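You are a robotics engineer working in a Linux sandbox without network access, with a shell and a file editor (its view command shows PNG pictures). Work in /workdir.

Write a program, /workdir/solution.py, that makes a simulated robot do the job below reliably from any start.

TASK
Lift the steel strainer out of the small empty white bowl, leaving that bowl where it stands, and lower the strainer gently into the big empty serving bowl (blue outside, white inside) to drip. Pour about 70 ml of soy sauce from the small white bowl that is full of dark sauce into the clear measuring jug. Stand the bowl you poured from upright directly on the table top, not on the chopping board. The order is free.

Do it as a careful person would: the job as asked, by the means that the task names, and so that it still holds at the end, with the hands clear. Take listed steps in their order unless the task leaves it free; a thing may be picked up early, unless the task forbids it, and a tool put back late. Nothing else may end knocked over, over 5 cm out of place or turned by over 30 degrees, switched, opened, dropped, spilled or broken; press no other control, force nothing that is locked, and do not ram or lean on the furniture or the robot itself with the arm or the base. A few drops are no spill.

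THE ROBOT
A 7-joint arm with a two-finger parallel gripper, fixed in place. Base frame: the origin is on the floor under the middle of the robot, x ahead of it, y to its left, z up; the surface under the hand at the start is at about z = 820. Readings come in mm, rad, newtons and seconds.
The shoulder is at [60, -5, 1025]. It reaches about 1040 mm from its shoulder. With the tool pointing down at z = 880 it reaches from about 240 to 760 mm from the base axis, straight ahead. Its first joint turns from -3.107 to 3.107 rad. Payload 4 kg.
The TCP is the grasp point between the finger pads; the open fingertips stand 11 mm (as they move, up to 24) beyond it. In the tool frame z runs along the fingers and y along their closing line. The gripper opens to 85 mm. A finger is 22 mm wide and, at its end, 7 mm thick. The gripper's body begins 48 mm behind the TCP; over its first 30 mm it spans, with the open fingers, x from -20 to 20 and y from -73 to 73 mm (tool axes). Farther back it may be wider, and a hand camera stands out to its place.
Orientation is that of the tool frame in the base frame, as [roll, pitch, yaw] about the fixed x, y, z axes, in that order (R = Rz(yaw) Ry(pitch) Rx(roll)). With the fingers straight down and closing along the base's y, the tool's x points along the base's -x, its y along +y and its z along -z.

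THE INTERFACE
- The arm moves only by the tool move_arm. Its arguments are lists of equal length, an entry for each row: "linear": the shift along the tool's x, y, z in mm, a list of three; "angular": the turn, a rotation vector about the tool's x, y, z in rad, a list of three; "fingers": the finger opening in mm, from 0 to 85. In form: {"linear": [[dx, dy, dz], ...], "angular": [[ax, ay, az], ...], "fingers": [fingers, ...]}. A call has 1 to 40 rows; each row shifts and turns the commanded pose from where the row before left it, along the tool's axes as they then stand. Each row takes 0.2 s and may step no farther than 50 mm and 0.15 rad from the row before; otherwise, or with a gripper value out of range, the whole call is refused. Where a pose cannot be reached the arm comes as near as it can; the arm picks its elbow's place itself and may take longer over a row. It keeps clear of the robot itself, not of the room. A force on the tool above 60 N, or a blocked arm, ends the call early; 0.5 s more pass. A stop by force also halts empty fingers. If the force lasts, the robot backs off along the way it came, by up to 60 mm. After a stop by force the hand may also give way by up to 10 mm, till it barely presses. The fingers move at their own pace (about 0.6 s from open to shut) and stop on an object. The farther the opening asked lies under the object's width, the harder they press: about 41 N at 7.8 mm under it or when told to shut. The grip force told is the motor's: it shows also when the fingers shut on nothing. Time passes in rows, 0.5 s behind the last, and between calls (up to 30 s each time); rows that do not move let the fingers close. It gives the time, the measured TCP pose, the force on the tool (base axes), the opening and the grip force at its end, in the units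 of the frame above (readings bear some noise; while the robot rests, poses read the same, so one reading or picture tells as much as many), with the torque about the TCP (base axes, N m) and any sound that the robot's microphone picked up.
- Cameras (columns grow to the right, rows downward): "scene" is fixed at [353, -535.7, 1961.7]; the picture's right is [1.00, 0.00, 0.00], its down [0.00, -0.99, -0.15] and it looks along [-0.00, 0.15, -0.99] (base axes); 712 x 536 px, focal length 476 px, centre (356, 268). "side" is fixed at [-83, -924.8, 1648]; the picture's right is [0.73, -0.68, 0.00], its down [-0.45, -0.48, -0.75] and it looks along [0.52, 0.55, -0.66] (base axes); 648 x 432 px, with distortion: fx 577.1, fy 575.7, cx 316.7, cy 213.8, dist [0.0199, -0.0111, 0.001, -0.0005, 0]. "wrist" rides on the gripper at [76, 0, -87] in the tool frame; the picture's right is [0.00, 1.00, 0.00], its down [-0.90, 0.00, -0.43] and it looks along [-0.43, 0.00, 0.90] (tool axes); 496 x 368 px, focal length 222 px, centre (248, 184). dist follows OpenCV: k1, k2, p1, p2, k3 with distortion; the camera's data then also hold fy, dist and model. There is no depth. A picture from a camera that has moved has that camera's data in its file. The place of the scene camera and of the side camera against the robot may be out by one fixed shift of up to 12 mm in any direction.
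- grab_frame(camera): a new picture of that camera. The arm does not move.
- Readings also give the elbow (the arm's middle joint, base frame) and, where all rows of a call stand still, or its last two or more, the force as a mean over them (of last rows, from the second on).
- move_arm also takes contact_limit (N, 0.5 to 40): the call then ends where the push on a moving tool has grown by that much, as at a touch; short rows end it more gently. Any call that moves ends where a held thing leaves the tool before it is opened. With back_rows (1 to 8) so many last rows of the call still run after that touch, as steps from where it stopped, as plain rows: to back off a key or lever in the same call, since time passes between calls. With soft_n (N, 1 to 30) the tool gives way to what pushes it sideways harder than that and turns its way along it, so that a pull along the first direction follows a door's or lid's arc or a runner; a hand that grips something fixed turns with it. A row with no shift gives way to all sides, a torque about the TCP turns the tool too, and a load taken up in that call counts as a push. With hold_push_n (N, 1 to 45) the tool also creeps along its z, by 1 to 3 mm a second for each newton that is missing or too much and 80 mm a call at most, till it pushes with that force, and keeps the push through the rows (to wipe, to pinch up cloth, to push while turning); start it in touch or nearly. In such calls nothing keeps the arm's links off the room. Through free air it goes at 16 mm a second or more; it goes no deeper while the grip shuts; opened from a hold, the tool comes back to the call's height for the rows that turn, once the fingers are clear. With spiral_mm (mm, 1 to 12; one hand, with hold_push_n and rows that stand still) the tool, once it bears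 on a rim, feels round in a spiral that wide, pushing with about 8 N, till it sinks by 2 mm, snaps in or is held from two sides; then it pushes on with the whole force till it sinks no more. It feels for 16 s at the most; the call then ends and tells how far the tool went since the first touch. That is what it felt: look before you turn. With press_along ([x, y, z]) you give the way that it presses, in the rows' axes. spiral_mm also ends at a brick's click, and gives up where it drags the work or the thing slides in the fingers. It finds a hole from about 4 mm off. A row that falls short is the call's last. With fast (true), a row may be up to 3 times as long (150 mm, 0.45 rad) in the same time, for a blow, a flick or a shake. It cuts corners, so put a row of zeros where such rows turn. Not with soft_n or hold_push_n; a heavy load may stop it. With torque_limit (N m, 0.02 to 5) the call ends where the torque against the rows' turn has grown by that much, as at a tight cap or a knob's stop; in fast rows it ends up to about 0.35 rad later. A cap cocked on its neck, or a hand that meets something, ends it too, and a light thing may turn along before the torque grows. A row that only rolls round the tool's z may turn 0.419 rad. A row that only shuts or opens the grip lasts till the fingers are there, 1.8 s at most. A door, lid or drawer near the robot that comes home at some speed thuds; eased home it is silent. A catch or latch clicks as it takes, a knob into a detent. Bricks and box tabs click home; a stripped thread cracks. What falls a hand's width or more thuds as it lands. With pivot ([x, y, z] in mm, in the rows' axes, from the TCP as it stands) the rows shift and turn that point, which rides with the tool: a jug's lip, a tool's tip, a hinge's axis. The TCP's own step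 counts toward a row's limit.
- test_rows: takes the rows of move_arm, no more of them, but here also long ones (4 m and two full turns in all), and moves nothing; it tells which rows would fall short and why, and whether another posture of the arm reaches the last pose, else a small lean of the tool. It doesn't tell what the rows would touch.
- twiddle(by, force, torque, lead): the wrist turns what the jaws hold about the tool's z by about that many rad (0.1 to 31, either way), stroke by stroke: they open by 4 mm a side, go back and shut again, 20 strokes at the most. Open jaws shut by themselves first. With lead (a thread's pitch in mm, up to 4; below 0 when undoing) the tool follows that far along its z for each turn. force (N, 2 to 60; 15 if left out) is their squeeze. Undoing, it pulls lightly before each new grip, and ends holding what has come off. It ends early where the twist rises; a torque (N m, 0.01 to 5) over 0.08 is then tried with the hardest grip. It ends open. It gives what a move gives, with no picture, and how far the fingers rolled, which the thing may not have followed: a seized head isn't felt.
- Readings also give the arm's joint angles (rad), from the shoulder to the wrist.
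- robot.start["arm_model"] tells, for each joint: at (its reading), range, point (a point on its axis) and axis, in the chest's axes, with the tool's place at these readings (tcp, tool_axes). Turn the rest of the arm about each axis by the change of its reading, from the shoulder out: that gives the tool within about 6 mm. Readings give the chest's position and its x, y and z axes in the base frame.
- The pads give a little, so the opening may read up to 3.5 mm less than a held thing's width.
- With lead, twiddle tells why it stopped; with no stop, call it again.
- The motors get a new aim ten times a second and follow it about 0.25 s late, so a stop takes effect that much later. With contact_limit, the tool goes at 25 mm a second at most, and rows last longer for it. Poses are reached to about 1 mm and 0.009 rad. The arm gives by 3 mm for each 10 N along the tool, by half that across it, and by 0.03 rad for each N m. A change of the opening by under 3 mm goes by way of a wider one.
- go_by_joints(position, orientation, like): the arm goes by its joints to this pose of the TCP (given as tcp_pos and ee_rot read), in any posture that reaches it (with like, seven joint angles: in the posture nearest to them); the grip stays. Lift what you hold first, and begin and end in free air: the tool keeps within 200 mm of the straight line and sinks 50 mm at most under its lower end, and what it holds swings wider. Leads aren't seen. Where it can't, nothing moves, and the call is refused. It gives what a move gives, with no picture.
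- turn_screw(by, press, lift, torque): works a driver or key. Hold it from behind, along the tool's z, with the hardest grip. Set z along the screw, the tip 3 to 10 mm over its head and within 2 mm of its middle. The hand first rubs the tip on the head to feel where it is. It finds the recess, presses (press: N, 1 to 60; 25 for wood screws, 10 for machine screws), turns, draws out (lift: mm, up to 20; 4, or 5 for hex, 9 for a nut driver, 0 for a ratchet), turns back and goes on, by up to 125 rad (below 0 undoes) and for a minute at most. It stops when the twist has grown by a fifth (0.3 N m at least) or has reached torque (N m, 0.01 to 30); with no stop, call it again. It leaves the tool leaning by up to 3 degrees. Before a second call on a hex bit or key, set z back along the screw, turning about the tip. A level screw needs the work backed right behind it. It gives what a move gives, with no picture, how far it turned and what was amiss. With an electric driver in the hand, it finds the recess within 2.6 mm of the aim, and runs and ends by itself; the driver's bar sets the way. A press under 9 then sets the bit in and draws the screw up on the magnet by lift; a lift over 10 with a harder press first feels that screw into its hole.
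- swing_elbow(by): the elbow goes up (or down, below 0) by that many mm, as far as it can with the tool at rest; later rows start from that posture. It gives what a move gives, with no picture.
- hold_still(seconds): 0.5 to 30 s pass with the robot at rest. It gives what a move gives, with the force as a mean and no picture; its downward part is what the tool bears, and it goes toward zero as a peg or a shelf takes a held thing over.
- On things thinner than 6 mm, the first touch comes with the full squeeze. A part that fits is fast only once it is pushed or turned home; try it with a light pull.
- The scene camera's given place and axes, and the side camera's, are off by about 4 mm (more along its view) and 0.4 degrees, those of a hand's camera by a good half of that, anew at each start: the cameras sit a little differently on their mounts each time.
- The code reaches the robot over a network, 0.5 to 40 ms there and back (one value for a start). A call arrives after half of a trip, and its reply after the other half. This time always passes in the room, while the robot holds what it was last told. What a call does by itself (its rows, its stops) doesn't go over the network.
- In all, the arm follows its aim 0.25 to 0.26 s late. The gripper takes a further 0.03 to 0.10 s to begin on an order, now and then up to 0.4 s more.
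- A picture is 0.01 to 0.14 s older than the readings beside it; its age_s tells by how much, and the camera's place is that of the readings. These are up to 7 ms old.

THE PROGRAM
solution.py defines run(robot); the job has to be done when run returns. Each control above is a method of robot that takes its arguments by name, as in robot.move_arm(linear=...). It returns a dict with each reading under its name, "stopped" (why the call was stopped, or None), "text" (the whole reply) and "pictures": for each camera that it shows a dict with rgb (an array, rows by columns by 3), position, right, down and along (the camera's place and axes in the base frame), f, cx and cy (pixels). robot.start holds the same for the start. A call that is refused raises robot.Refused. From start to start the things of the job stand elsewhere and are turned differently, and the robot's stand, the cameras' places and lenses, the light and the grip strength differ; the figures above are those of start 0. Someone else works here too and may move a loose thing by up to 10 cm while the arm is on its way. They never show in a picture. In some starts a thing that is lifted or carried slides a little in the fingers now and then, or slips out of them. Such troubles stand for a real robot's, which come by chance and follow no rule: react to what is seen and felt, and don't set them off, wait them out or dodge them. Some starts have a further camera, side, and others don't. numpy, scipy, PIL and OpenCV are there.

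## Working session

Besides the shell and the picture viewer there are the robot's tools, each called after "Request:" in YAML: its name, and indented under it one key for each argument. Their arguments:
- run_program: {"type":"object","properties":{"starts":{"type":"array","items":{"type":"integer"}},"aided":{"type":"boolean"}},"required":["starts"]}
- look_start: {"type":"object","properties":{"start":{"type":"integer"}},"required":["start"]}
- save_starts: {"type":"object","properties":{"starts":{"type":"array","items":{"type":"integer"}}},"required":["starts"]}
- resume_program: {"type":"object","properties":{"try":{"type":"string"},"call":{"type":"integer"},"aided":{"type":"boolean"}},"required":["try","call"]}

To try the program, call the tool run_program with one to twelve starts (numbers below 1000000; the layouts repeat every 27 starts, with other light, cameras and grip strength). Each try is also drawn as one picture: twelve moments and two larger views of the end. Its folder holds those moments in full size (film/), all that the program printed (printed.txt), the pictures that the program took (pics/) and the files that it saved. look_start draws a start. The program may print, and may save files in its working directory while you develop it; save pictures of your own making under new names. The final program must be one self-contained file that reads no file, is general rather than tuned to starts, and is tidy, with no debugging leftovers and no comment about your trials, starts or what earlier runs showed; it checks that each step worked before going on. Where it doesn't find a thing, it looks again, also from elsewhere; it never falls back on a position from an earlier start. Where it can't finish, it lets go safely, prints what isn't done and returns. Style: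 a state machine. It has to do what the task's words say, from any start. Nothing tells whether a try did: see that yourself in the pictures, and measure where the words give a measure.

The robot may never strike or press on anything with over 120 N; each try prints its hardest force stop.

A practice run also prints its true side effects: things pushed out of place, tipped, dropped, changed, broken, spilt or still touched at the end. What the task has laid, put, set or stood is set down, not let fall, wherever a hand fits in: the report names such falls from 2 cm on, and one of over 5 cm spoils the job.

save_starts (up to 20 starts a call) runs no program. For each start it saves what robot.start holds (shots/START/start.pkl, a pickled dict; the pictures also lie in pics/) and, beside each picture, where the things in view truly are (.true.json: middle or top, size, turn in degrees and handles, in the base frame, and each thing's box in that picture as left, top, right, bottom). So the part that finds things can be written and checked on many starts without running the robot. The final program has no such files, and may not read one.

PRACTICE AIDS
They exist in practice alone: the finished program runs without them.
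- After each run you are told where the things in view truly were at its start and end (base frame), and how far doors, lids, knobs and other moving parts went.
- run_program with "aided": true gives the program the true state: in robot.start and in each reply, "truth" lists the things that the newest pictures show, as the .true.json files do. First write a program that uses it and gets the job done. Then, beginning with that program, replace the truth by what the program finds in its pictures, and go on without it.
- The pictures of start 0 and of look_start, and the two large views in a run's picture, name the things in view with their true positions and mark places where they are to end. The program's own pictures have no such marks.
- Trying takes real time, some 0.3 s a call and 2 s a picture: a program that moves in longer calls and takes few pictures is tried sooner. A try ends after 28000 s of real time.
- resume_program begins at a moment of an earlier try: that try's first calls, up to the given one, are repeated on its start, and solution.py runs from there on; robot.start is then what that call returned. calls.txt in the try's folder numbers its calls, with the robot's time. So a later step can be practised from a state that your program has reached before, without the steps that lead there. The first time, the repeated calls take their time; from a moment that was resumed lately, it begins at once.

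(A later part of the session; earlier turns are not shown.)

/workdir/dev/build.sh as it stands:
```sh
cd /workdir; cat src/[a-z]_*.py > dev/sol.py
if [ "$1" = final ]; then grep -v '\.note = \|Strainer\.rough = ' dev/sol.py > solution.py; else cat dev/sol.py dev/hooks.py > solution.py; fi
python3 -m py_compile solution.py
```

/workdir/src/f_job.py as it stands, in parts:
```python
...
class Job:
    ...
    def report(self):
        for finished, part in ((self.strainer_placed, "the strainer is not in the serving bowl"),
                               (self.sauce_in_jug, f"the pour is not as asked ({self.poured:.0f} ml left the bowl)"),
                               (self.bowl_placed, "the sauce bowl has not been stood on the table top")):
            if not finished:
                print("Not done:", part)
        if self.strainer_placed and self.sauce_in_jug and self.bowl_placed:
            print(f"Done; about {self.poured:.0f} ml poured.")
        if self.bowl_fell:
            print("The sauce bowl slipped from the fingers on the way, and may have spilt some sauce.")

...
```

```bash
cd /workdir && python3 - <<'E'
p='src/f_job.py'; s=open(p).read()
s=s.replace('''(self.sauce_in_jug, f"the pour is not as asked ({self.poured:.0f} ml left the bowl)"),''','''(self.sauce_in_jug, f"the pour is off or unconfirmed ({self.poured:.0f} ml poured)"),''')
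open(p,'w').write(s)
E
sh dev/build.sh final && cp solution.py dev/final_v3.py && awk 'length>120' solution.py | wc -l; python3 -m pyflakes solution.py 2>&1 | head; grep -n "note\|open(\|truth" solution.py; diff dev/final_v2.py solution.py
```

```text
0
python3.13: No module named pyflakes
34a35
> PINCH_DEPTH = 17.0             # how far under that lip the fingertips reach
644c645
<         """Whether the surface round the bowl is warmer in colour or lighter than the table."""
---
>         """Whether the surface round the bowl, spilt sauce apart, is warmer in colour or lighter than the table."""
647,648c648,649
<         share = share_of(view, warmer | (view.grey > 248), at_height(place, TABLE), (62, 66))
<         return share > 0.4
---
>         share = share_of(view, warmer & ~cls.filling(view) | (view.grey > 248), at_height(place, TABLE), (62, 66))
>         return share > 0.5
654c655
<         tips = Pose.aimed((43.7, 0.0, -17.0 + 4 * abs(np.sin(lean))), -up_the_wall, side * normal)
---
>         tips = Pose.aimed((43.7, 0.0, -PINCH_DEPTH + 4 * abs(np.sin(lean))), -up_the_wall, side * normal)
859a861,865
>     @property
>     def slide(self):
>         """How far the pinched spot has moved in the fingers."""
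>         return np.linalg.norm((self.grip.tool @ self.inside).point(self.grip.pinch) - self.grip.pinch)
> 
1105d1110
<         """Lower the held thing to the pose; a firm thing must be felt to land there."""
1107a1113,1116
>         self.land(pose, firm)
> 
>     def land(self, pose, firm):
>         """Feel the way down to the pose; a firm thing must be felt to land there."""
1172c1181
<                                (self.sauce_in_jug, f"the pour is not as asked ({self.poured:.0f} ml left the bowl)"),
---
>                                (self.sauce_in_jug, f"the pour is off or unconfirmed ({self.poured:.0f} ml poured)"),
1300c1309
<         """Pinch the bowl's wall where the hand has most room."""
---
>         """Pinch the bowl's wall where the hand has room, leans little and has its camera high over the rim."""
1309c1318,1319
<             options.append((min(room, 25.0) - 0.4 * abs(lean) - 0.04 * abs(turn) + 0.01 * room, pose, grip))
---
>             cost = 0.4 * abs(lean) + 0.04 * abs(turn) + 40 * max(0.0, -grip.tool.axes[2, 0])
>             options.append((min(room, 25.0) + 0.01 * room - cost, pose, grip))
1320,1321c1330,1333
<         self.move_held(start.shifted(10 * UP), 3.0)
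<         self.move_held(start.shifted(70 * UP), 10.0)
---
>         for height, step in ((10, 3.0), (70, 10.0)):
>             self.move_held(start.shifted(height * UP), step)
>             if self.hold.slide > PINCH_DEPTH / 2 and self.attempts[SauceBowl] < self.ATTEMPTS - 2:
>                 return self.set_bowl_back
1323a1336,1341
> 
>     def set_bowl_back(self):
>         """The bowl has slid so far in the fingers that it needs a fresh grip."""
>         self.move_held(self.picked_from.shifted(8 * UP), 8.0)
>         self.land(self.picked_from, firm=False)
>         return self.release
```

Request:
run_program:
  starts: [224,225,226,227,228,229,230,231,232,233,234,235]

```text
start 224: the program ran to its end; ended at 493 s after 174 calls; force stops 0; side effects: none; picture: runs/038_start224/film.png
truly, at the start (base frame, mm): steel strainer middle [595.0, -376.0, 851.0], turned 142.0 degrees; serving bowl middle [585.0, 26.0, 870.0], turned -52.0 degrees; small bowl middle [478.0, -499.0, 845.0], turned -172.0 degrees; measuring jug middle [341.0, -209.0, 892.0], turned 133.0 degrees; work table top [587.0, -375.0, 820.0], turned -135.0 degrees
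truly, at the end (base frame, mm): steel strainer middle [568.0, 26.0, 861.0], turned -175.0 degrees; serving bowl middle [585.0, 26.0, 870.0], turned -52.0 degrees; small bowl middle [315.0, -427.0, 841.0], turned -114.0 degrees; measuring jug middle [341.0, -209.0, 892.0], turned 133.0 degrees; work table top [587.0, -375.0, 820.0], turned -135.0 degrees
lift_strainer: the strainer left the fingers
Done; about 75 ml poured.

start 225: the program ran to its end; ended at 527 s after 154 calls; force stops 0; side effects: none; picture: runs/038_start225/film.png
truly, at the start (base frame, mm): steel strainer middle [560.0, -411.0, 851.0], turned 142.0 degrees; serving bowl middle [537.0, -85.0, 870.0], turned -135.0 degrees; small bowl middle [495.0, -570.0, 845.0], turned -56.0 degrees; measuring jug middle [120.0, -465.0, 892.0], turned -50.0 degrees; work table top [552.0, -410.0, 820.0], turned -135.0 degrees
truly, at the end (base frame, mm): steel strainer middle [520.0, -86.0, 861.0], turned 175.0 degrees; serving bowl middle [537.0, -85.0, 870.0], turned -135.0 degrees; small bowl middle [299.0, -371.0, 841.0], turned 77.0 degrees; measuring jug middle [120.0, -465.0, 892.0], turned -50.0 degrees; work table top [552.0, -410.0, 820.0], turned -135.0 degrees; teaspoon middle [294.0, -640.0, 827.0], turned -35.0 degrees
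truly, parts that move: right table drawer slides from 0 (shut) to 320 (open) mm: 0 at the start, 0 to 0 on the way, 0 at the end
Done; about 74 ml poured.

start 226: the program ran to its end; ended at 593 s after 162 calls; force stops 0; side effects: none; picture: runs/038_start226/film.png
truly, at the start (base frame, mm): steel strainer middle [595.0, -447.0, 851.0], turned 142.0 degrees; serving bowl middle [571.0, -40.0, 870.0], turned 46.0 degrees; small bowl middle [501.0, -588.0, 845.0], turned 130.0 degrees; measuring jug middle [81.0, -488.0, 892.0], turned -99.0 degrees; work table top [587.0, -445.0, 820.0], turned -135.0 degrees
truly, at the end (base frame, mm): steel strainer middle [554.0, -39.0, 861.0], turned 180.0 degrees; serving bowl middle [571.0, -40.0, 870.0], turned 46.0 degrees; small bowl middle [268.0, -386.0, 841.0], turned -126.0 degrees; measuring jug middle [81.0, -488.0, 892.0], turned -99.0 degrees; work table top [587.0, -445.0, 820.0], turned -135.0 degrees
truly, parts that move: right table drawer slides from 0 (shut) to 320 (open) mm: 0 at the start, 0 to 0 on the way, 0 at the end
Done; about 68 ml poured.

start 227: the program ran to its end; ended at 563 s after 152 calls; force stops 0; side effects: none; picture: runs/038_start227/film.png
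truly, at the start (base frame, mm): steel strainer middle [524.0, -376.0, 851.0], turned 142.0 degrees; serving bowl middle [401.0, -139.0, 870.0], turned -44.0 degrees; small bowl middle [412.0, -513.0, 845.0], turned -109.0 degrees; measuring jug middle [206.0, -359.0, 892.0], turned -101.0 degrees; work table top [516.0, -375.0, 820.0], turned -135.0 degrees
truly, at the end (base frame, mm): steel strainer middle [384.0, -137.0, 860.0], turned 177.0 degrees; serving bowl middle [401.0, -139.0, 870.0], turned -44.0 degrees; small bowl middle [263.0, -510.0, 841.0], turned -102.0 degrees; measuring jug middle [206.0, -359.0, 892.0], turned -101.0 degrees; work table top [516.0, -375.0, 820.0], turned -135.0 degrees; teaspoon middle [258.0, -605.0, 827.0], turned -35.0 degrees
Done; about 66 ml poured.

start 228: the program ran to its end; ended at 589 s after 156 calls; force stops 0; side effects: none; picture: runs/038_start228/film.png
truly, at the start (base frame, mm): steel strainer middle [489.0, -411.0, 851.0], turned 142.0 degrees; serving bowl middle [394.0, -134.0, 870.0], turned -43.0 degrees; small bowl middle [302.0, -423.0, 841.0], turned -35.0 degrees; measuring jug middle [48.0, -484.0, 892.0], turned 121.0 degrees; work table top [481.0, -410.0, 820.0], turned -135.0 degrees
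truly, at the end (base frame, mm): steel strainer middle [378.0, -138.0, 860.0], turned -162.0 degrees; serving bowl middle [394.0, -134.0, 870.0], turned -43.0 degrees; small bowl middle [169.0, -286.0, 841.0], turned 5.0 degrees; measuring jug middle [48.0, -484.0, 892.0], turned 121.0 degrees; work table top [481.0, -410.0, 820.0], turned -135.0 degrees; teaspoon middle [223.0, -640.0, 827.0], turned -35.0 degrees; side plate middle [110.0, -732.0, 830.0], turned -135.0 degrees
Done; about 73 ml poured.

start 229: the program ran to its end; ended at 529 s after 157 calls; force stops 0; side effects: none; picture: runs/038_start229/film.png
truly, at the start (base frame, mm): steel strainer middle [631.0, -411.0, 851.0], turned 142.0 degrees; serving bowl middle [608.0, -85.0, 870.0], turned -135.0 degrees; small bowl middle [540.0, -569.0, 845.0], turned 46.0 degrees; measuring jug middle [188.0, -446.0, 892.0], turned -78.0 degrees; work table top [622.0, -410.0, 820.0], turned -135.0 degrees
truly, at the end (base frame, mm): steel strainer middle [591.0, -83.0, 861.0], turned 173.0 degrees; serving bowl middle [608.0, -85.0, 870.0], turned -135.0 degrees; small bowl middle [389.0, -266.0, 841.0], turned 156.0 degrees; measuring jug middle [188.0, -446.0, 892.0], turned -78.0 degrees; work table top [622.0, -410.0, 820.0], turned -135.0 degrees
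truly, parts that move: right table drawer slides from 0 (shut) to 320 (open) mm: 0 at the start, 0 to 0 on the way, 0 at the end
put_down: a move ended early (out of reach)
Done; about 69 ml poured.

start 230: the program ran to its end; ended at 650 s after 164 calls; force stops 0; side effects: none; picture: runs/038_start230/film.png
truly, at the start (base frame, mm): steel strainer middle [560.0, -411.0, 851.0], turned 142.0 degrees; serving bowl middle [542.0, 21.0, 870.0], turned 141.0 degrees; small bowl middle [492.0, -575.0, 845.0], turned -87.0 degrees; measuring jug middle [323.0, -443.0, 892.0], turned 26.0 degrees; work table top [552.0, -410.0, 820.0], turned -135.0 degrees
truly, at the end (base frame, mm): steel strainer middle [525.0, 20.0, 862.0], turned -173.0 degrees; serving bowl middle [542.0, 21.0, 870.0], turned 141.0 degrees; small bowl middle [417.0, -276.0, 841.0], turned -55.0 degrees; measuring jug middle [323.0, -443.0, 892.0], turned 26.0 degrees; work table top [552.0, -410.0, 820.0], turned -135.0 degrees; teaspoon middle [294.0, -640.0, 827.0], turned -35.0 degrees; chopping board middle [539.0, -490.0, 822.0], turned 47.0 degrees; small bowl middle [594.0, -446.0, 845.0], turned 47.0 degrees
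Done; about 71 ml poured.

start 231: the program ran to its end; ended at 460 s after 150 calls; force stops 0; side effects: none; picture: runs/038_start231/film.png
truly, at the start (base frame, mm): steel strainer middle [595.0, -376.0, 851.0], turned 142.0 degrees; serving bowl middle [530.0, -9.0, 870.0], turned 36.0 degrees; small bowl middle [543.0, -537.0, 845.0], turned 164.0 degrees; measuring jug middle [206.0, -388.0, 892.0], turned 126.0 degrees; work table top [587.0, -375.0, 820.0], turned -135.0 degrees
truly, at the end (base frame, mm): steel strainer middle [513.0, -8.0, 861.0], turned 179.0 degrees; serving bowl middle [530.0, -9.0, 870.0], turned 36.0 degrees; small bowl middle [368.0, -250.0, 841.0], turned -49.0 degrees; measuring jug middle [206.0, -388.0, 892.0], turned 126.0 degrees; work table top [587.0, -375.0, 820.0], turned -135.0 degrees; teaspoon middle [329.0, -605.0, 827.0], turned -35.0 degrees
Done; about 67 ml poured.

start 232: the program ran to its end; ended at 459 s after 146 calls; force stops 0; side effects: none; picture: runs/038_start232/film.png
truly, at the start (base frame, mm): steel strainer middle [737.0, 105.0, 851.0], turned -173.0 degrees; serving bowl middle [437.0, 288.0, 870.0], turned 75.0 degrees; small bowl middle [894.0, -187.0, 841.0], turned -162.0 degrees; measuring jug middle [428.0, -291.0, 892.0], turned -77.0 degrees; work table top [730.0, 100.0, 820.0], turned -90.0 degrees
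truly, at the end (base frame, mm): steel strainer middle [424.0, 278.0, 860.0], turned -142.0 degrees; serving bowl middle [437.0, 288.0, 870.0], turned 75.0 degrees; small bowl middle [554.0, -123.0, 841.0], turned 148.0 degrees; measuring jug middle [428.0, -291.0, 892.0], turned -77.0 degrees; work table top [730.0, 100.0, 820.0], turned -90.0 degrees
Done; about 67 ml poured.

start 233: the program ran to its end; ended at 502 s after 150 calls; force stops 0; side effects: none; picture: runs/038_start233/film.png
truly, at the start (base frame, mm): steel strainer middle [687.0, 55.0, 851.0], turned -173.0 degrees; serving bowl middle [440.0, 270.0, 870.0], turned -90.0 degrees; small bowl middle [737.0, -101.0, 845.0], turned 100.0 degrees; measuring jug middle [411.0, 11.0, 892.0], turned 89.0 degrees; work table top [680.0, 50.0, 820.0], turned -90.0 degrees
truly, at the end (base frame, mm): steel strainer middle [428.0, 260.0, 863.0], turned -139.0 degrees; serving bowl middle [440.0, 270.0, 870.0], turned -90.0 degrees; small bowl middle [525.0, -154.0, 841.0], turned 158.0 degrees; measuring jug middle [411.0, 11.0, 892.0], turned 89.0 degrees; work table top [680.0, 50.0, 820.0], turned -90.0 degrees
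Done; about 71 ml poured.

start 234: the program ran to its end; ended at 509 s after 150 calls; force stops 0; side effects: none; picture: runs/038_start234/film.png
truly, at the start (base frame, mm): steel strainer middle [595.0, -376.0, 851.0], turned 142.0 degrees; serving bowl middle [423.0, -107.0, 870.0], turned -39.0 degrees; small bowl middle [554.0, -684.0, 841.0], turned -112.0 degrees; measuring jug middle [182.0, -323.0, 892.0], turned -62.0 degrees; work table top [587.0, -375.0, 820.0], turned -135.0 degrees
truly, at the end (base frame, mm): steel strainer middle [408.0, -99.0, 861.0], turned 149.0 degrees; serving bowl middle [423.0, -107.0, 870.0], turned -39.0 degrees; small bowl middle [315.0, -454.0, 841.0], turned -49.0 degrees; measuring jug middle [182.0, -323.0, 892.0], turned -62.0 degrees; work table top [587.0, -375.0, 820.0], turned -135.0 degrees
Done; about 75 ml poured.

start 235: the program ran to its end; ended at 509 s after 153 calls; force stops 0; side effects: none; picture: runs/038_start235/film.png
truly, at the start (base frame, mm): steel strainer middle [631.0, -411.0, 851.0], turned 142.0 degrees; serving bowl middle [556.0, -31.0, 870.0], turned 47.0 degrees; small bowl middle [414.0, -451.0, 841.0], turned 167.0 degrees; measuring jug middle [320.0, -241.0, 892.0], turned -90.0 degrees; work table top [622.0, -410.0, 820.0], turned -135.0 degrees
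truly, at the end (base frame, mm): steel strainer middle [539.0, -31.0, 861.0], turned 179.0 degrees; serving bowl middle [556.0, -31.0, 870.0], turned 47.0 degrees; small bowl middle [571.0, -266.0, 841.0], turned -96.0 degrees; measuring jug middle [380.0, -233.0, 892.0], turned -89.0 degrees; work table top [622.0, -410.0, 820.0], turned -135.0 degrees
Done; about 66 ml poured.
```

```bash
cd /workdir && ls runs/038_start229/film runs/038_start229/pics | tail -8; ls runs/038_start229/film; python3 - <<'E'
import glob,cv2,numpy as np
tiles=[]
for s in range(224,236):
    p=sorted(glob.glob(f'runs/038_start{s}/pics/*wrist.png'))[-1]
    im=cv2.resize(cv2.imread(p),(372,276)); cv2.putText(im,str(s),(5,22),0,0.8,(0,0,255),2); tiles.append(im)
cv2.imwrite('dev/end038.png',np.vstack([np.hstack(tiles[i:i+4]) for i in (0,4,8)]))
E
```

```text
178_wrist.json
178_wrist.png
180_wrist.json
180_wrist.png
189_wrist.json
189_wrist.png
192_wrist.json
192_wrist.png
00_0s.png
01_15s.png
02_32s.png
03_49s.png
04_74s.png
05_96s.png
06_127s.png
07_149s.png
08_252s.png
09_329s.png
10_466s.png
11_529s.png
```

View /workdir/dev/end038.png

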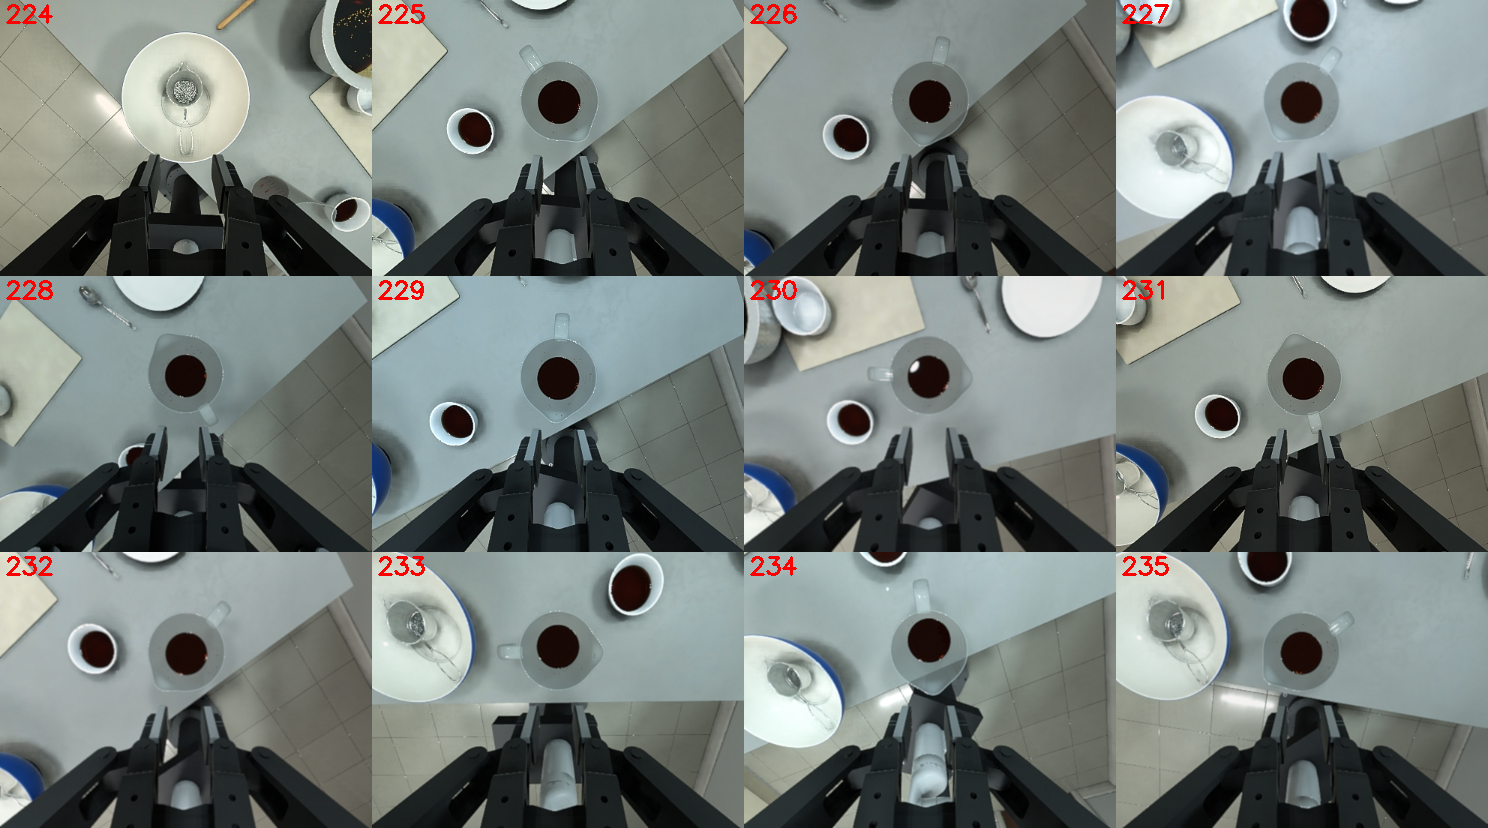

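View /workdir/runs/038_start229/film.png

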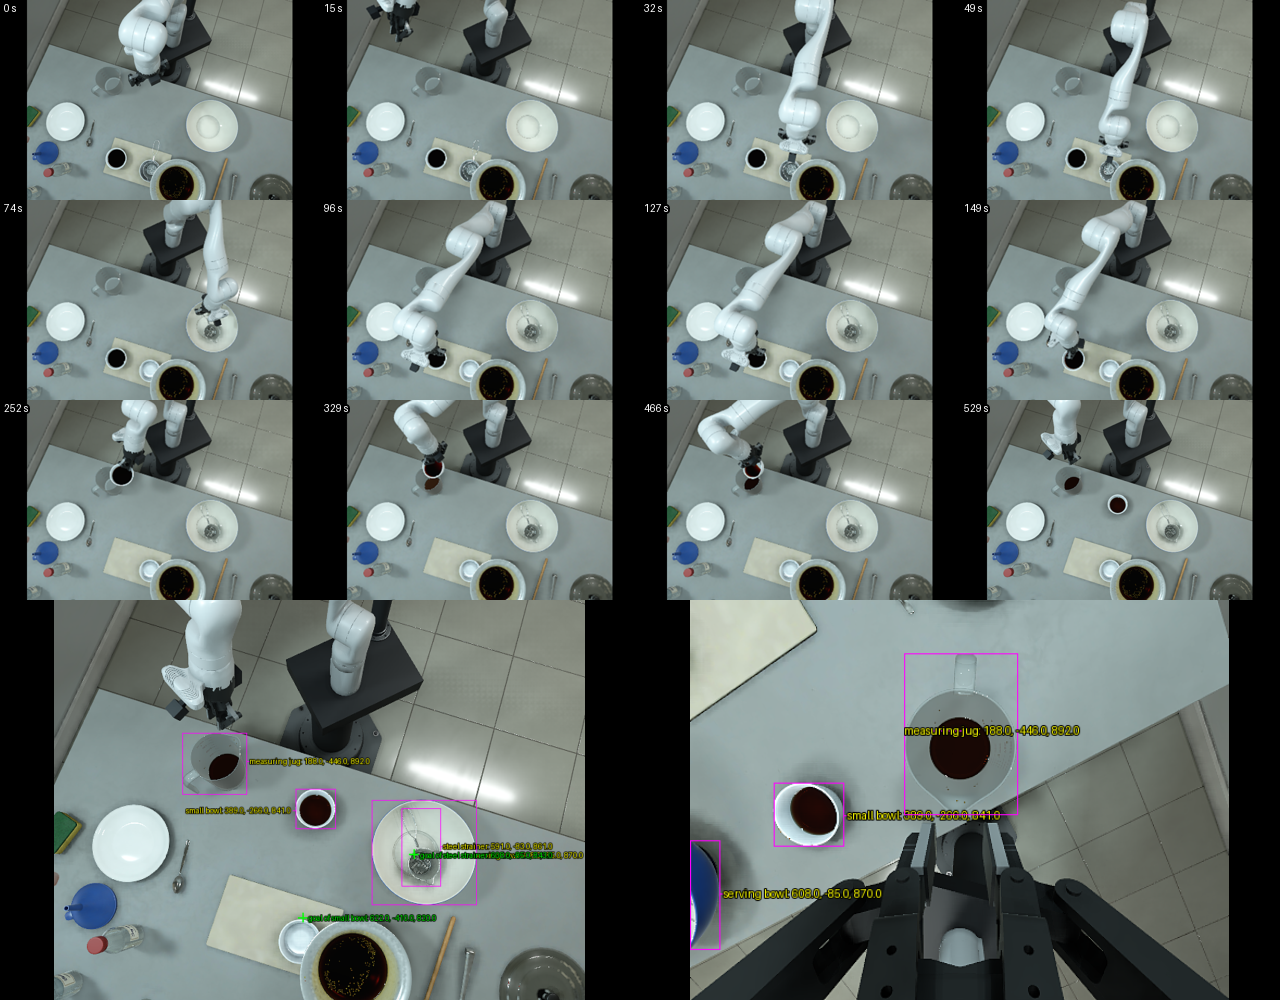

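Request:
run_program:
  starts: [236,237,238,239,240,241,242,243,244,245,246,249]

```text
start 236: the program ran to its end; ended at 645 s after 164 calls; force stops 0; side effects: none; picture: runs/039_start236/film.png
truly, at the start (base frame, mm): steel strainer middle [525.0, -376.0, 851.0], turned 142.0 degrees; serving bowl middle [432.0, -36.0, 870.0], turned -146.0 degrees; small bowl middle [461.0, -547.0, 845.0], turned 155.0 degrees; measuring jug middle [172.0, -331.0, 892.0], turned -142.0 degrees; work table top [516.0, -375.0, 820.0], turned -135.0 degrees
truly, at the end (base frame, mm): steel strainer middle [416.0, -42.0, 860.0], turned -165.0 degrees; serving bowl middle [432.0, -36.0, 870.0], turned -146.0 degrees; small bowl middle [369.0, -268.0, 841.0], turned -65.0 degrees; measuring jug middle [172.0, -331.0, 892.0], turned -142.0 degrees; work table top [516.0, -375.0, 820.0], turned -135.0 degrees
Done; about 68 ml poured.

start 237: the program ran to its end; ended at 510 s after 179 calls; force stops 0; side effects: none; picture: runs/039_start237/film.png
truly, at the start (base frame, mm): steel strainer middle [560.0, -411.0, 851.0], turned 142.0 degrees; serving bowl middle [499.0, -63.0, 870.0], turned 144.0 degrees; small bowl middle [487.0, -566.0, 845.0], turned 13.0 degrees; measuring jug middle [325.0, -309.0, 892.0], turned -92.0 degrees; work table top [552.0, -410.0, 820.0], turned -135.0 degrees
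truly, at the end (base frame, mm): steel strainer middle [482.0, -62.0, 861.0], turned 177.0 degrees; serving bowl middle [499.0, -63.0, 870.0], turned 144.0 degrees; small bowl middle [308.0, -483.0, 841.0], turned 67.0 degrees; measuring jug middle [325.0, -309.0, 892.0], turned -92.0 degrees; work table top [552.0, -410.0, 820.0], turned -135.0 degrees
lift_bowl: a move ended early (stopped in row 9: the held thing left the tool; the commanded pose is now the measured one)
Not done: the pour is off or unconfirmed (86 ml poured)
The sauce bowl slipped from the fingers on the way, and may have spilt some sauce.

start 238: the program ran to its end; ended at 447 s after 149 calls; force stops 0; side effects: none; picture: runs/039_start238/film.png
truly, at the start (base frame, mm): steel strainer middle [560.0, -411.0, 851.0], turned 142.0 degrees; serving bowl middle [371.0, -184.0, 870.0], turned -42.0 degrees; small bowl middle [554.0, -689.0, 841.0], turned -85.0 degrees; measuring jug middle [91.0, -487.0, 892.0], turned -112.0 degrees; work table top [552.0, -410.0, 820.0], turned -135.0 degrees
truly, at the end (base frame, mm): steel strainer middle [360.0, -172.0, 861.0], turned 124.0 degrees; serving bowl middle [371.0, -184.0, 870.0], turned -42.0 degrees; small bowl middle [329.0, -419.0, 841.0], turned 8.0 degrees; measuring jug middle [91.0, -487.0, 892.0], turned -112.0 degrees; work table top [552.0, -410.0, 820.0], turned -135.0 degrees; teaspoon middle [294.0, -640.0, 827.0], turned -35.0 degrees; side plate middle [180.0, -732.0, 830.0], turned -135.0 degrees
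Done; about 73 ml poured.

start 239: the program ran to its end; ended at 506 s after 150 calls; force stops 0; side effects: none; picture: runs/039_start239/film.png
truly, at the start (base frame, mm): steel strainer middle [595.0, -376.0, 851.0], turned 142.0 degrees; serving bowl middle [433.0, -132.0, 870.0], turned 57.0 degrees; small bowl middle [565.0, -674.0, 841.0], turned -82.0 degrees; measuring jug middle [142.0, -370.0, 892.0], turned -159.0 degrees; work table top [587.0, -375.0, 820.0], turned -135.0 degrees
truly, at the end (base frame, mm): steel strainer middle [416.0, -127.0, 861.0], turned 162.0 degrees; serving bowl middle [433.0, -132.0, 870.0], turned 57.0 degrees; small bowl middle [367.0, -373.0, 841.0], turned 159.0 degrees; measuring jug middle [142.0, -370.0, 892.0], turned -159.0 degrees; work table top [587.0, -375.0, 820.0], turned -135.0 degrees; right table drawer middle [216.0, -450.0, 721.0], slid to 0.0 (shut 0.0, open 320.0)
truly, parts that move: right table drawer slides from 0 (shut) to 320 (open) mm: 0 at the start, 0 to 0 on the way, 0 at the end; left table drawer slides from 0 (shut) to 320 (open) mm: 0 at the start, 0 to 0 on the way, 0 at the end
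Done; about 70 ml poured.

start 240: the program ran to its end; ended at 454 s after 148 calls; force stops 0; side effects: none; picture: runs/039_start240/film.png
truly, at the start (base frame, mm): steel strainer middle [595.0, -447.0, 851.0], turned 142.0 degrees; serving bowl middle [612.0, 0.0, 870.0], turned -49.0 degrees; small bowl middle [347.0, -452.0, 841.0], turned 18.0 degrees; measuring jug middle [149.0, -407.0, 892.0], turned 40.0 degrees; work table top [587.0, -445.0, 820.0], turned -135.0 degrees
truly, at the end (base frame, mm): steel strainer middle [595.0, 1.0, 861.0], turned -175.0 degrees; serving bowl middle [612.0, 0.0, 870.0], turned -49.0 degrees; small bowl middle [330.0, -264.0, 841.0], turned -87.0 degrees; measuring jug middle [149.0, -407.0, 892.0], turned 40.0 degrees; work table top [587.0, -445.0, 820.0], turned -135.0 degrees
Done; about 71 ml poured.

start 241: the program ran to its end; ended at 532 s after 158 calls; force stops 0; side effects: none; picture: runs/039_start241/film.png
truly, at the start (base frame, mm): steel strainer middle [489.0, -411.0, 851.0], turned 142.0 degrees; serving bowl middle [544.0, 59.0, 870.0], turned -136.0 degrees; small bowl middle [490.0, -682.0, 841.0], turned -137.0 degrees; measuring jug middle [17.0, -425.0, 892.0], turned 60.0 degrees; work table top [481.0, -410.0, 820.0], turned -135.0 degrees
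truly, at the end (base frame, mm): steel strainer middle [527.0, 55.0, 861.0], turned -163.0 degrees; serving bowl middle [544.0, 59.0, 870.0], turned -136.0 degrees; small bowl middle [201.0, -384.0, 841.0], turned -3.0 degrees; measuring jug middle [17.0, -425.0, 892.0], turned 60.0 degrees; work table top [481.0, -410.0, 820.0], turned -135.0 degrees
truly, parts that move: right table drawer slides from 0 (shut) to 320 (open) mm: 0 at the start, 0 to 0 on the way, 0 at the end
Done; about 73 ml poured.

start 242: the program ran to its end; ended at 653 s after 164 calls; force stops 0; side effects: none; picture: runs/039_start242/film.png
truly, at the start (base frame, mm): steel strainer middle [595.0, -376.0, 851.0], turned 142.0 degrees; serving bowl middle [461.0, -76.0, 870.0], turned 42.0 degrees; small bowl middle [631.0, -598.0, 841.0], turned 132.0 degrees; measuring jug middle [284.0, -418.0, 892.0], turned -136.0 degrees; work table top [587.0, -375.0, 820.0], turned -135.0 degrees
truly, at the end (base frame, mm): steel strainer middle [444.0, -74.0, 861.0], turned 169.0 degrees; serving bowl middle [461.0, -76.0, 870.0], turned 42.0 degrees; small bowl middle [487.0, -276.0, 841.0], turned -98.0 degrees; measuring jug middle [284.0, -418.0, 892.0], turned -136.0 degrees; work table top [587.0, -375.0, 820.0], turned -135.0 degrees; teaspoon middle [329.0, -605.0, 827.0], turned -35.0 degrees; chopping board middle [575.0, -455.0, 822.0], turned 47.0 degrees
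Done; about 78 ml poured.

start 243: the program ran to its end; ended at 524 s after 154 calls; force stops 0; side effects: none; picture: runs/039_start243/film.png
truly, at the start (base frame, mm): steel strainer middle [595.0, -447.0, 851.0], turned 142.0 degrees; serving bowl middle [379.0, -223.0, 870.0], turned -139.0 degrees; small bowl middle [519.0, -758.0, 841.0], turned 61.0 degrees; measuring jug middle [208.0, -435.0, 892.0], turned 89.0 degrees; work table top [587.0, -445.0, 820.0], turned -135.0 degrees
truly, at the end (base frame, mm): steel strainer middle [364.0, -215.0, 861.0], turned 151.0 degrees; serving bowl middle [379.0, -223.0, 870.0], turned -139.0 degrees; small bowl middle [452.0, -400.0, 841.0], turned 171.0 degrees; measuring jug middle [208.0, -435.0, 892.0], turned 89.0 degrees; work table top [587.0, -445.0, 820.0], turned -135.0 degrees; teaspoon middle [329.0, -675.0, 827.0], turned -35.0 degrees
Done; about 68 ml poured.

start 244: the program ran to its end; ended at 518 s after 152 calls; force stops 0; side effects: none; picture: runs/039_start244/film.png
truly, at the start (base frame, mm): steel strainer middle [631.0, -411.0, 851.0], turned 142.0 degrees; serving bowl middle [622.0, 45.0, 870.0], turned 45.0 degrees; small bowl middle [552.0, -579.0, 845.0], turned 65.0 degrees; measuring jug middle [265.0, -438.0, 892.0], turned 17.0 degrees; work table top [622.0, -410.0, 820.0], turned -135.0 degrees
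truly, at the end (base frame, mm): steel strainer middle [606.0, 41.0, 860.0], turned -173.0 degrees; serving bowl middle [622.0, 45.0, 870.0], turned 45.0 degrees; small bowl middle [382.0, -250.0, 841.0], turned -147.0 degrees; measuring jug middle [265.0, -438.0, 892.0], turned 17.0 degrees; work table top [622.0, -410.0, 820.0], turned -135.0 degrees; teaspoon middle [364.0, -640.0, 827.0], turned -35.0 degrees
Done; about 75 ml poured.

start 245: the program ran to its end; ended at 441 s after 147 calls; force stops 0; side effects: none; picture: runs/039_start245/film.png
truly, at the start (base frame, mm): steel strainer middle [595.0, -376.0, 851.0], turned 142.0 degrees; serving bowl middle [568.0, 19.0, 870.0], turned 130.0 degrees; small bowl middle [609.0, -655.0, 841.0], turned -123.0 degrees; measuring jug middle [302.0, -180.0, 892.0], turned 18.0 degrees; work table top [587.0, -375.0, 820.0], turned -135.0 degrees
truly, at the end (base frame, mm): steel strainer middle [551.0, 19.0, 861.0], turned -175.0 degrees; serving bowl middle [568.0, 19.0, 870.0], turned 130.0 degrees; small bowl middle [428.0, -330.0, 841.0], turned -7.0 degrees; measuring jug middle [302.0, -180.0, 892.0], turned 18.0 degrees; work table top [587.0, -375.0, 820.0], turned -135.0 degrees
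Done; about 68 ml poured.

start 246: the program ran to its end; ended at 516 s after 152 calls; force stops 0; side effects: none; picture: runs/039_start246/film.png
truly, at the start (base frame, mm): steel strainer middle [525.0, -447.0, 851.0], turned 142.0 degrees; serving bowl middle [380.0, -180.0, 870.0], turned 36.0 degrees; small bowl middle [404.0, -739.0, 841.0], turned -134.0 degrees; measuring jug middle [82.0, -433.0, 892.0], turned 97.0 degrees; work table top [516.0, -445.0, 820.0], turned -135.0 degrees
truly, at the end (base frame, mm): steel strainer middle [363.0, -184.0, 861.0], turned -170.0 degrees; serving bowl middle [380.0, -180.0, 870.0], turned 36.0 degrees; small bowl middle [331.0, -413.0, 841.0], turned -47.0 degrees; measuring jug middle [82.0, -433.0, 892.0], turned 97.0 degrees; work table top [516.0, -445.0, 820.0], turned -135.0 degrees; right table drawer middle [146.0, -520.0, 721.0], slid to 0.0 (shut 0.0, open 320.0)
truly, parts that move: right table drawer slides from 0 (shut) to 320 (open) mm: 0 at the start, 0 to 0 on the way, 0 at the end; left table drawer slides from 0 (shut) to 320 (open) mm: 0 at the start, 0 to 0 on the way, 0 at the end
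Done; about 74 ml poured.

start 249: the program ran to its end; ended at 444 s after 145 calls; force stops 0; side effects: none; picture: runs/039_start249/film.png
truly, at the start (base frame, mm): steel strainer middle [595.0, -376.0, 851.0], turned 142.0 degrees; serving bowl middle [469.0, -74.0, 870.0], turned -37.0 degrees; small bowl middle [671.0, -566.0, 841.0], turned -111.0 degrees; measuring jug middle [221.0, -370.0, 892.0], turned -155.0 degrees; work table top [587.0, -375.0, 820.0], turned -135.0 degrees
truly, at the end (base frame, mm): steel strainer middle [452.0, -73.0, 861.0], turned 171.0 degrees; serving bowl middle [469.0, -74.0, 870.0], turned -37.0 degrees; small bowl middle [442.0, -311.0, 841.0], turned 111.0 degrees; measuring jug middle [221.0, -370.0, 892.0], turned -155.0 degrees; work table top [587.0, -375.0, 820.0], turned -135.0 degrees; teaspoon middle [329.0, -605.0, 827.0], turned -35.0 degrees
Done; about 73 ml poured.
```

```bash
cd /workdir && grep -n "hold_still" runs/039_start237/calls.txt | tr '\n' ';'; echo; sed -n '128,158p' runs/039_start237/calls.txt | tr '\n' ';'; echo; ls runs/039_start237/pics | grep wrist.png | tail -32 | tr '\n' ' '; cat runs/039_start237/pics/$(ls runs/039_start237/pics | grep wrist.json | tail -12 | head -1)
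```

```text
131:131 259.4 s hold_still;132:132 289.9 s hold_still;133:133 320.5 s hold_still;144:144 337.0 s hold_still;145:145 367.5 s hold_still;146:146 398.1 s hold_still;152:152 409.0 s hold_still;153:153 439.5 s hold_still;154:154 470.0 s hold_still;157:157 478.6 s hold_still;
128 224.2 s grab_frame;129 228.8 s move_arm;130 228.8 s grab_frame;131 259.4 s hold_still;132 289.9 s hold_still;133 320.5 s hold_still;134 320.5 s grab_frame;135 323.3 s move_arm;136 323.3 s grab_frame;137 325.4 s move_arm;138 325.4 s grab_frame;139 325.5 s grab_frame;140 330.3 s move_arm;141 330.3 s grab_frame;142 332.4 s move_arm;143 332.4 s grab_frame;144 337.0 s hold_still;145 367.5 s hold_still;146 398.1 s hold_still;147 398.1 s grab_frame;148 400.5 s move_arm;149 400.5 s grab_frame;150 404.4 s move_arm;151 404.4 s grab_frame;152 409.0 s hold_still;153 439.5 s hold_still;154 470.0 s hold_still;155 475.0 s move_arm;156 475.0 s grab_frame;157 478.6 s hold_still;158 480.0 s move_arm;
105_wrist.png 107_wrist.png 115_wrist.png 118_wrist.png 123_wrist.png 128_wrist.png 132_wrist.png 140_wrist.png 146_wrist.png 148_wrist.png 151_wrist.png 153_wrist.png 155_wrist.png 158_wrist.png 165_wrist.png 167_wrist.png 169_wrist.png 170_wrist.png 172_wrist.png 174_wrist.png 180_wrist.png 182_wrist.png 184_wrist.png 191_wrist.png 194_wrist.png 196_wrist.png 197_wrist.png 199_wrist.png 201_wrist.png 203_wrist.png 212_wrist.png 215_wrist.png {"position": [284.9, -377.8, 1156.0], "right": [-0.878, -0.4549, 0.1493], "down": [-0.4098, 0.8753, 0.2567], "along": [-0.2474, 0.1642, -0.9549], "f": 221.7, "cx": 248.0, "cy": 184.0, "age_s": 0.029}
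```

```bash
cd /workdir && python3 - <<'E'
import cv2,numpy as np
t=[]
for n in (146,167,169,172,174,180,182,184,191,194):
    im=cv2.imread(f'runs/039_start237/pics/{n}_wrist.png')[40:330,0:420]; im=cv2.resize(im,(315,218)); cv2.putText(im,str(n),(5,22),0,0.7,(0,0,255),2); t.append(im)
cv2.imwrite('dev/p237.png',np.vstack([np.hstack(t[:5]),np.hstack(t[5:])]))
E
```

```text
(no output)
```

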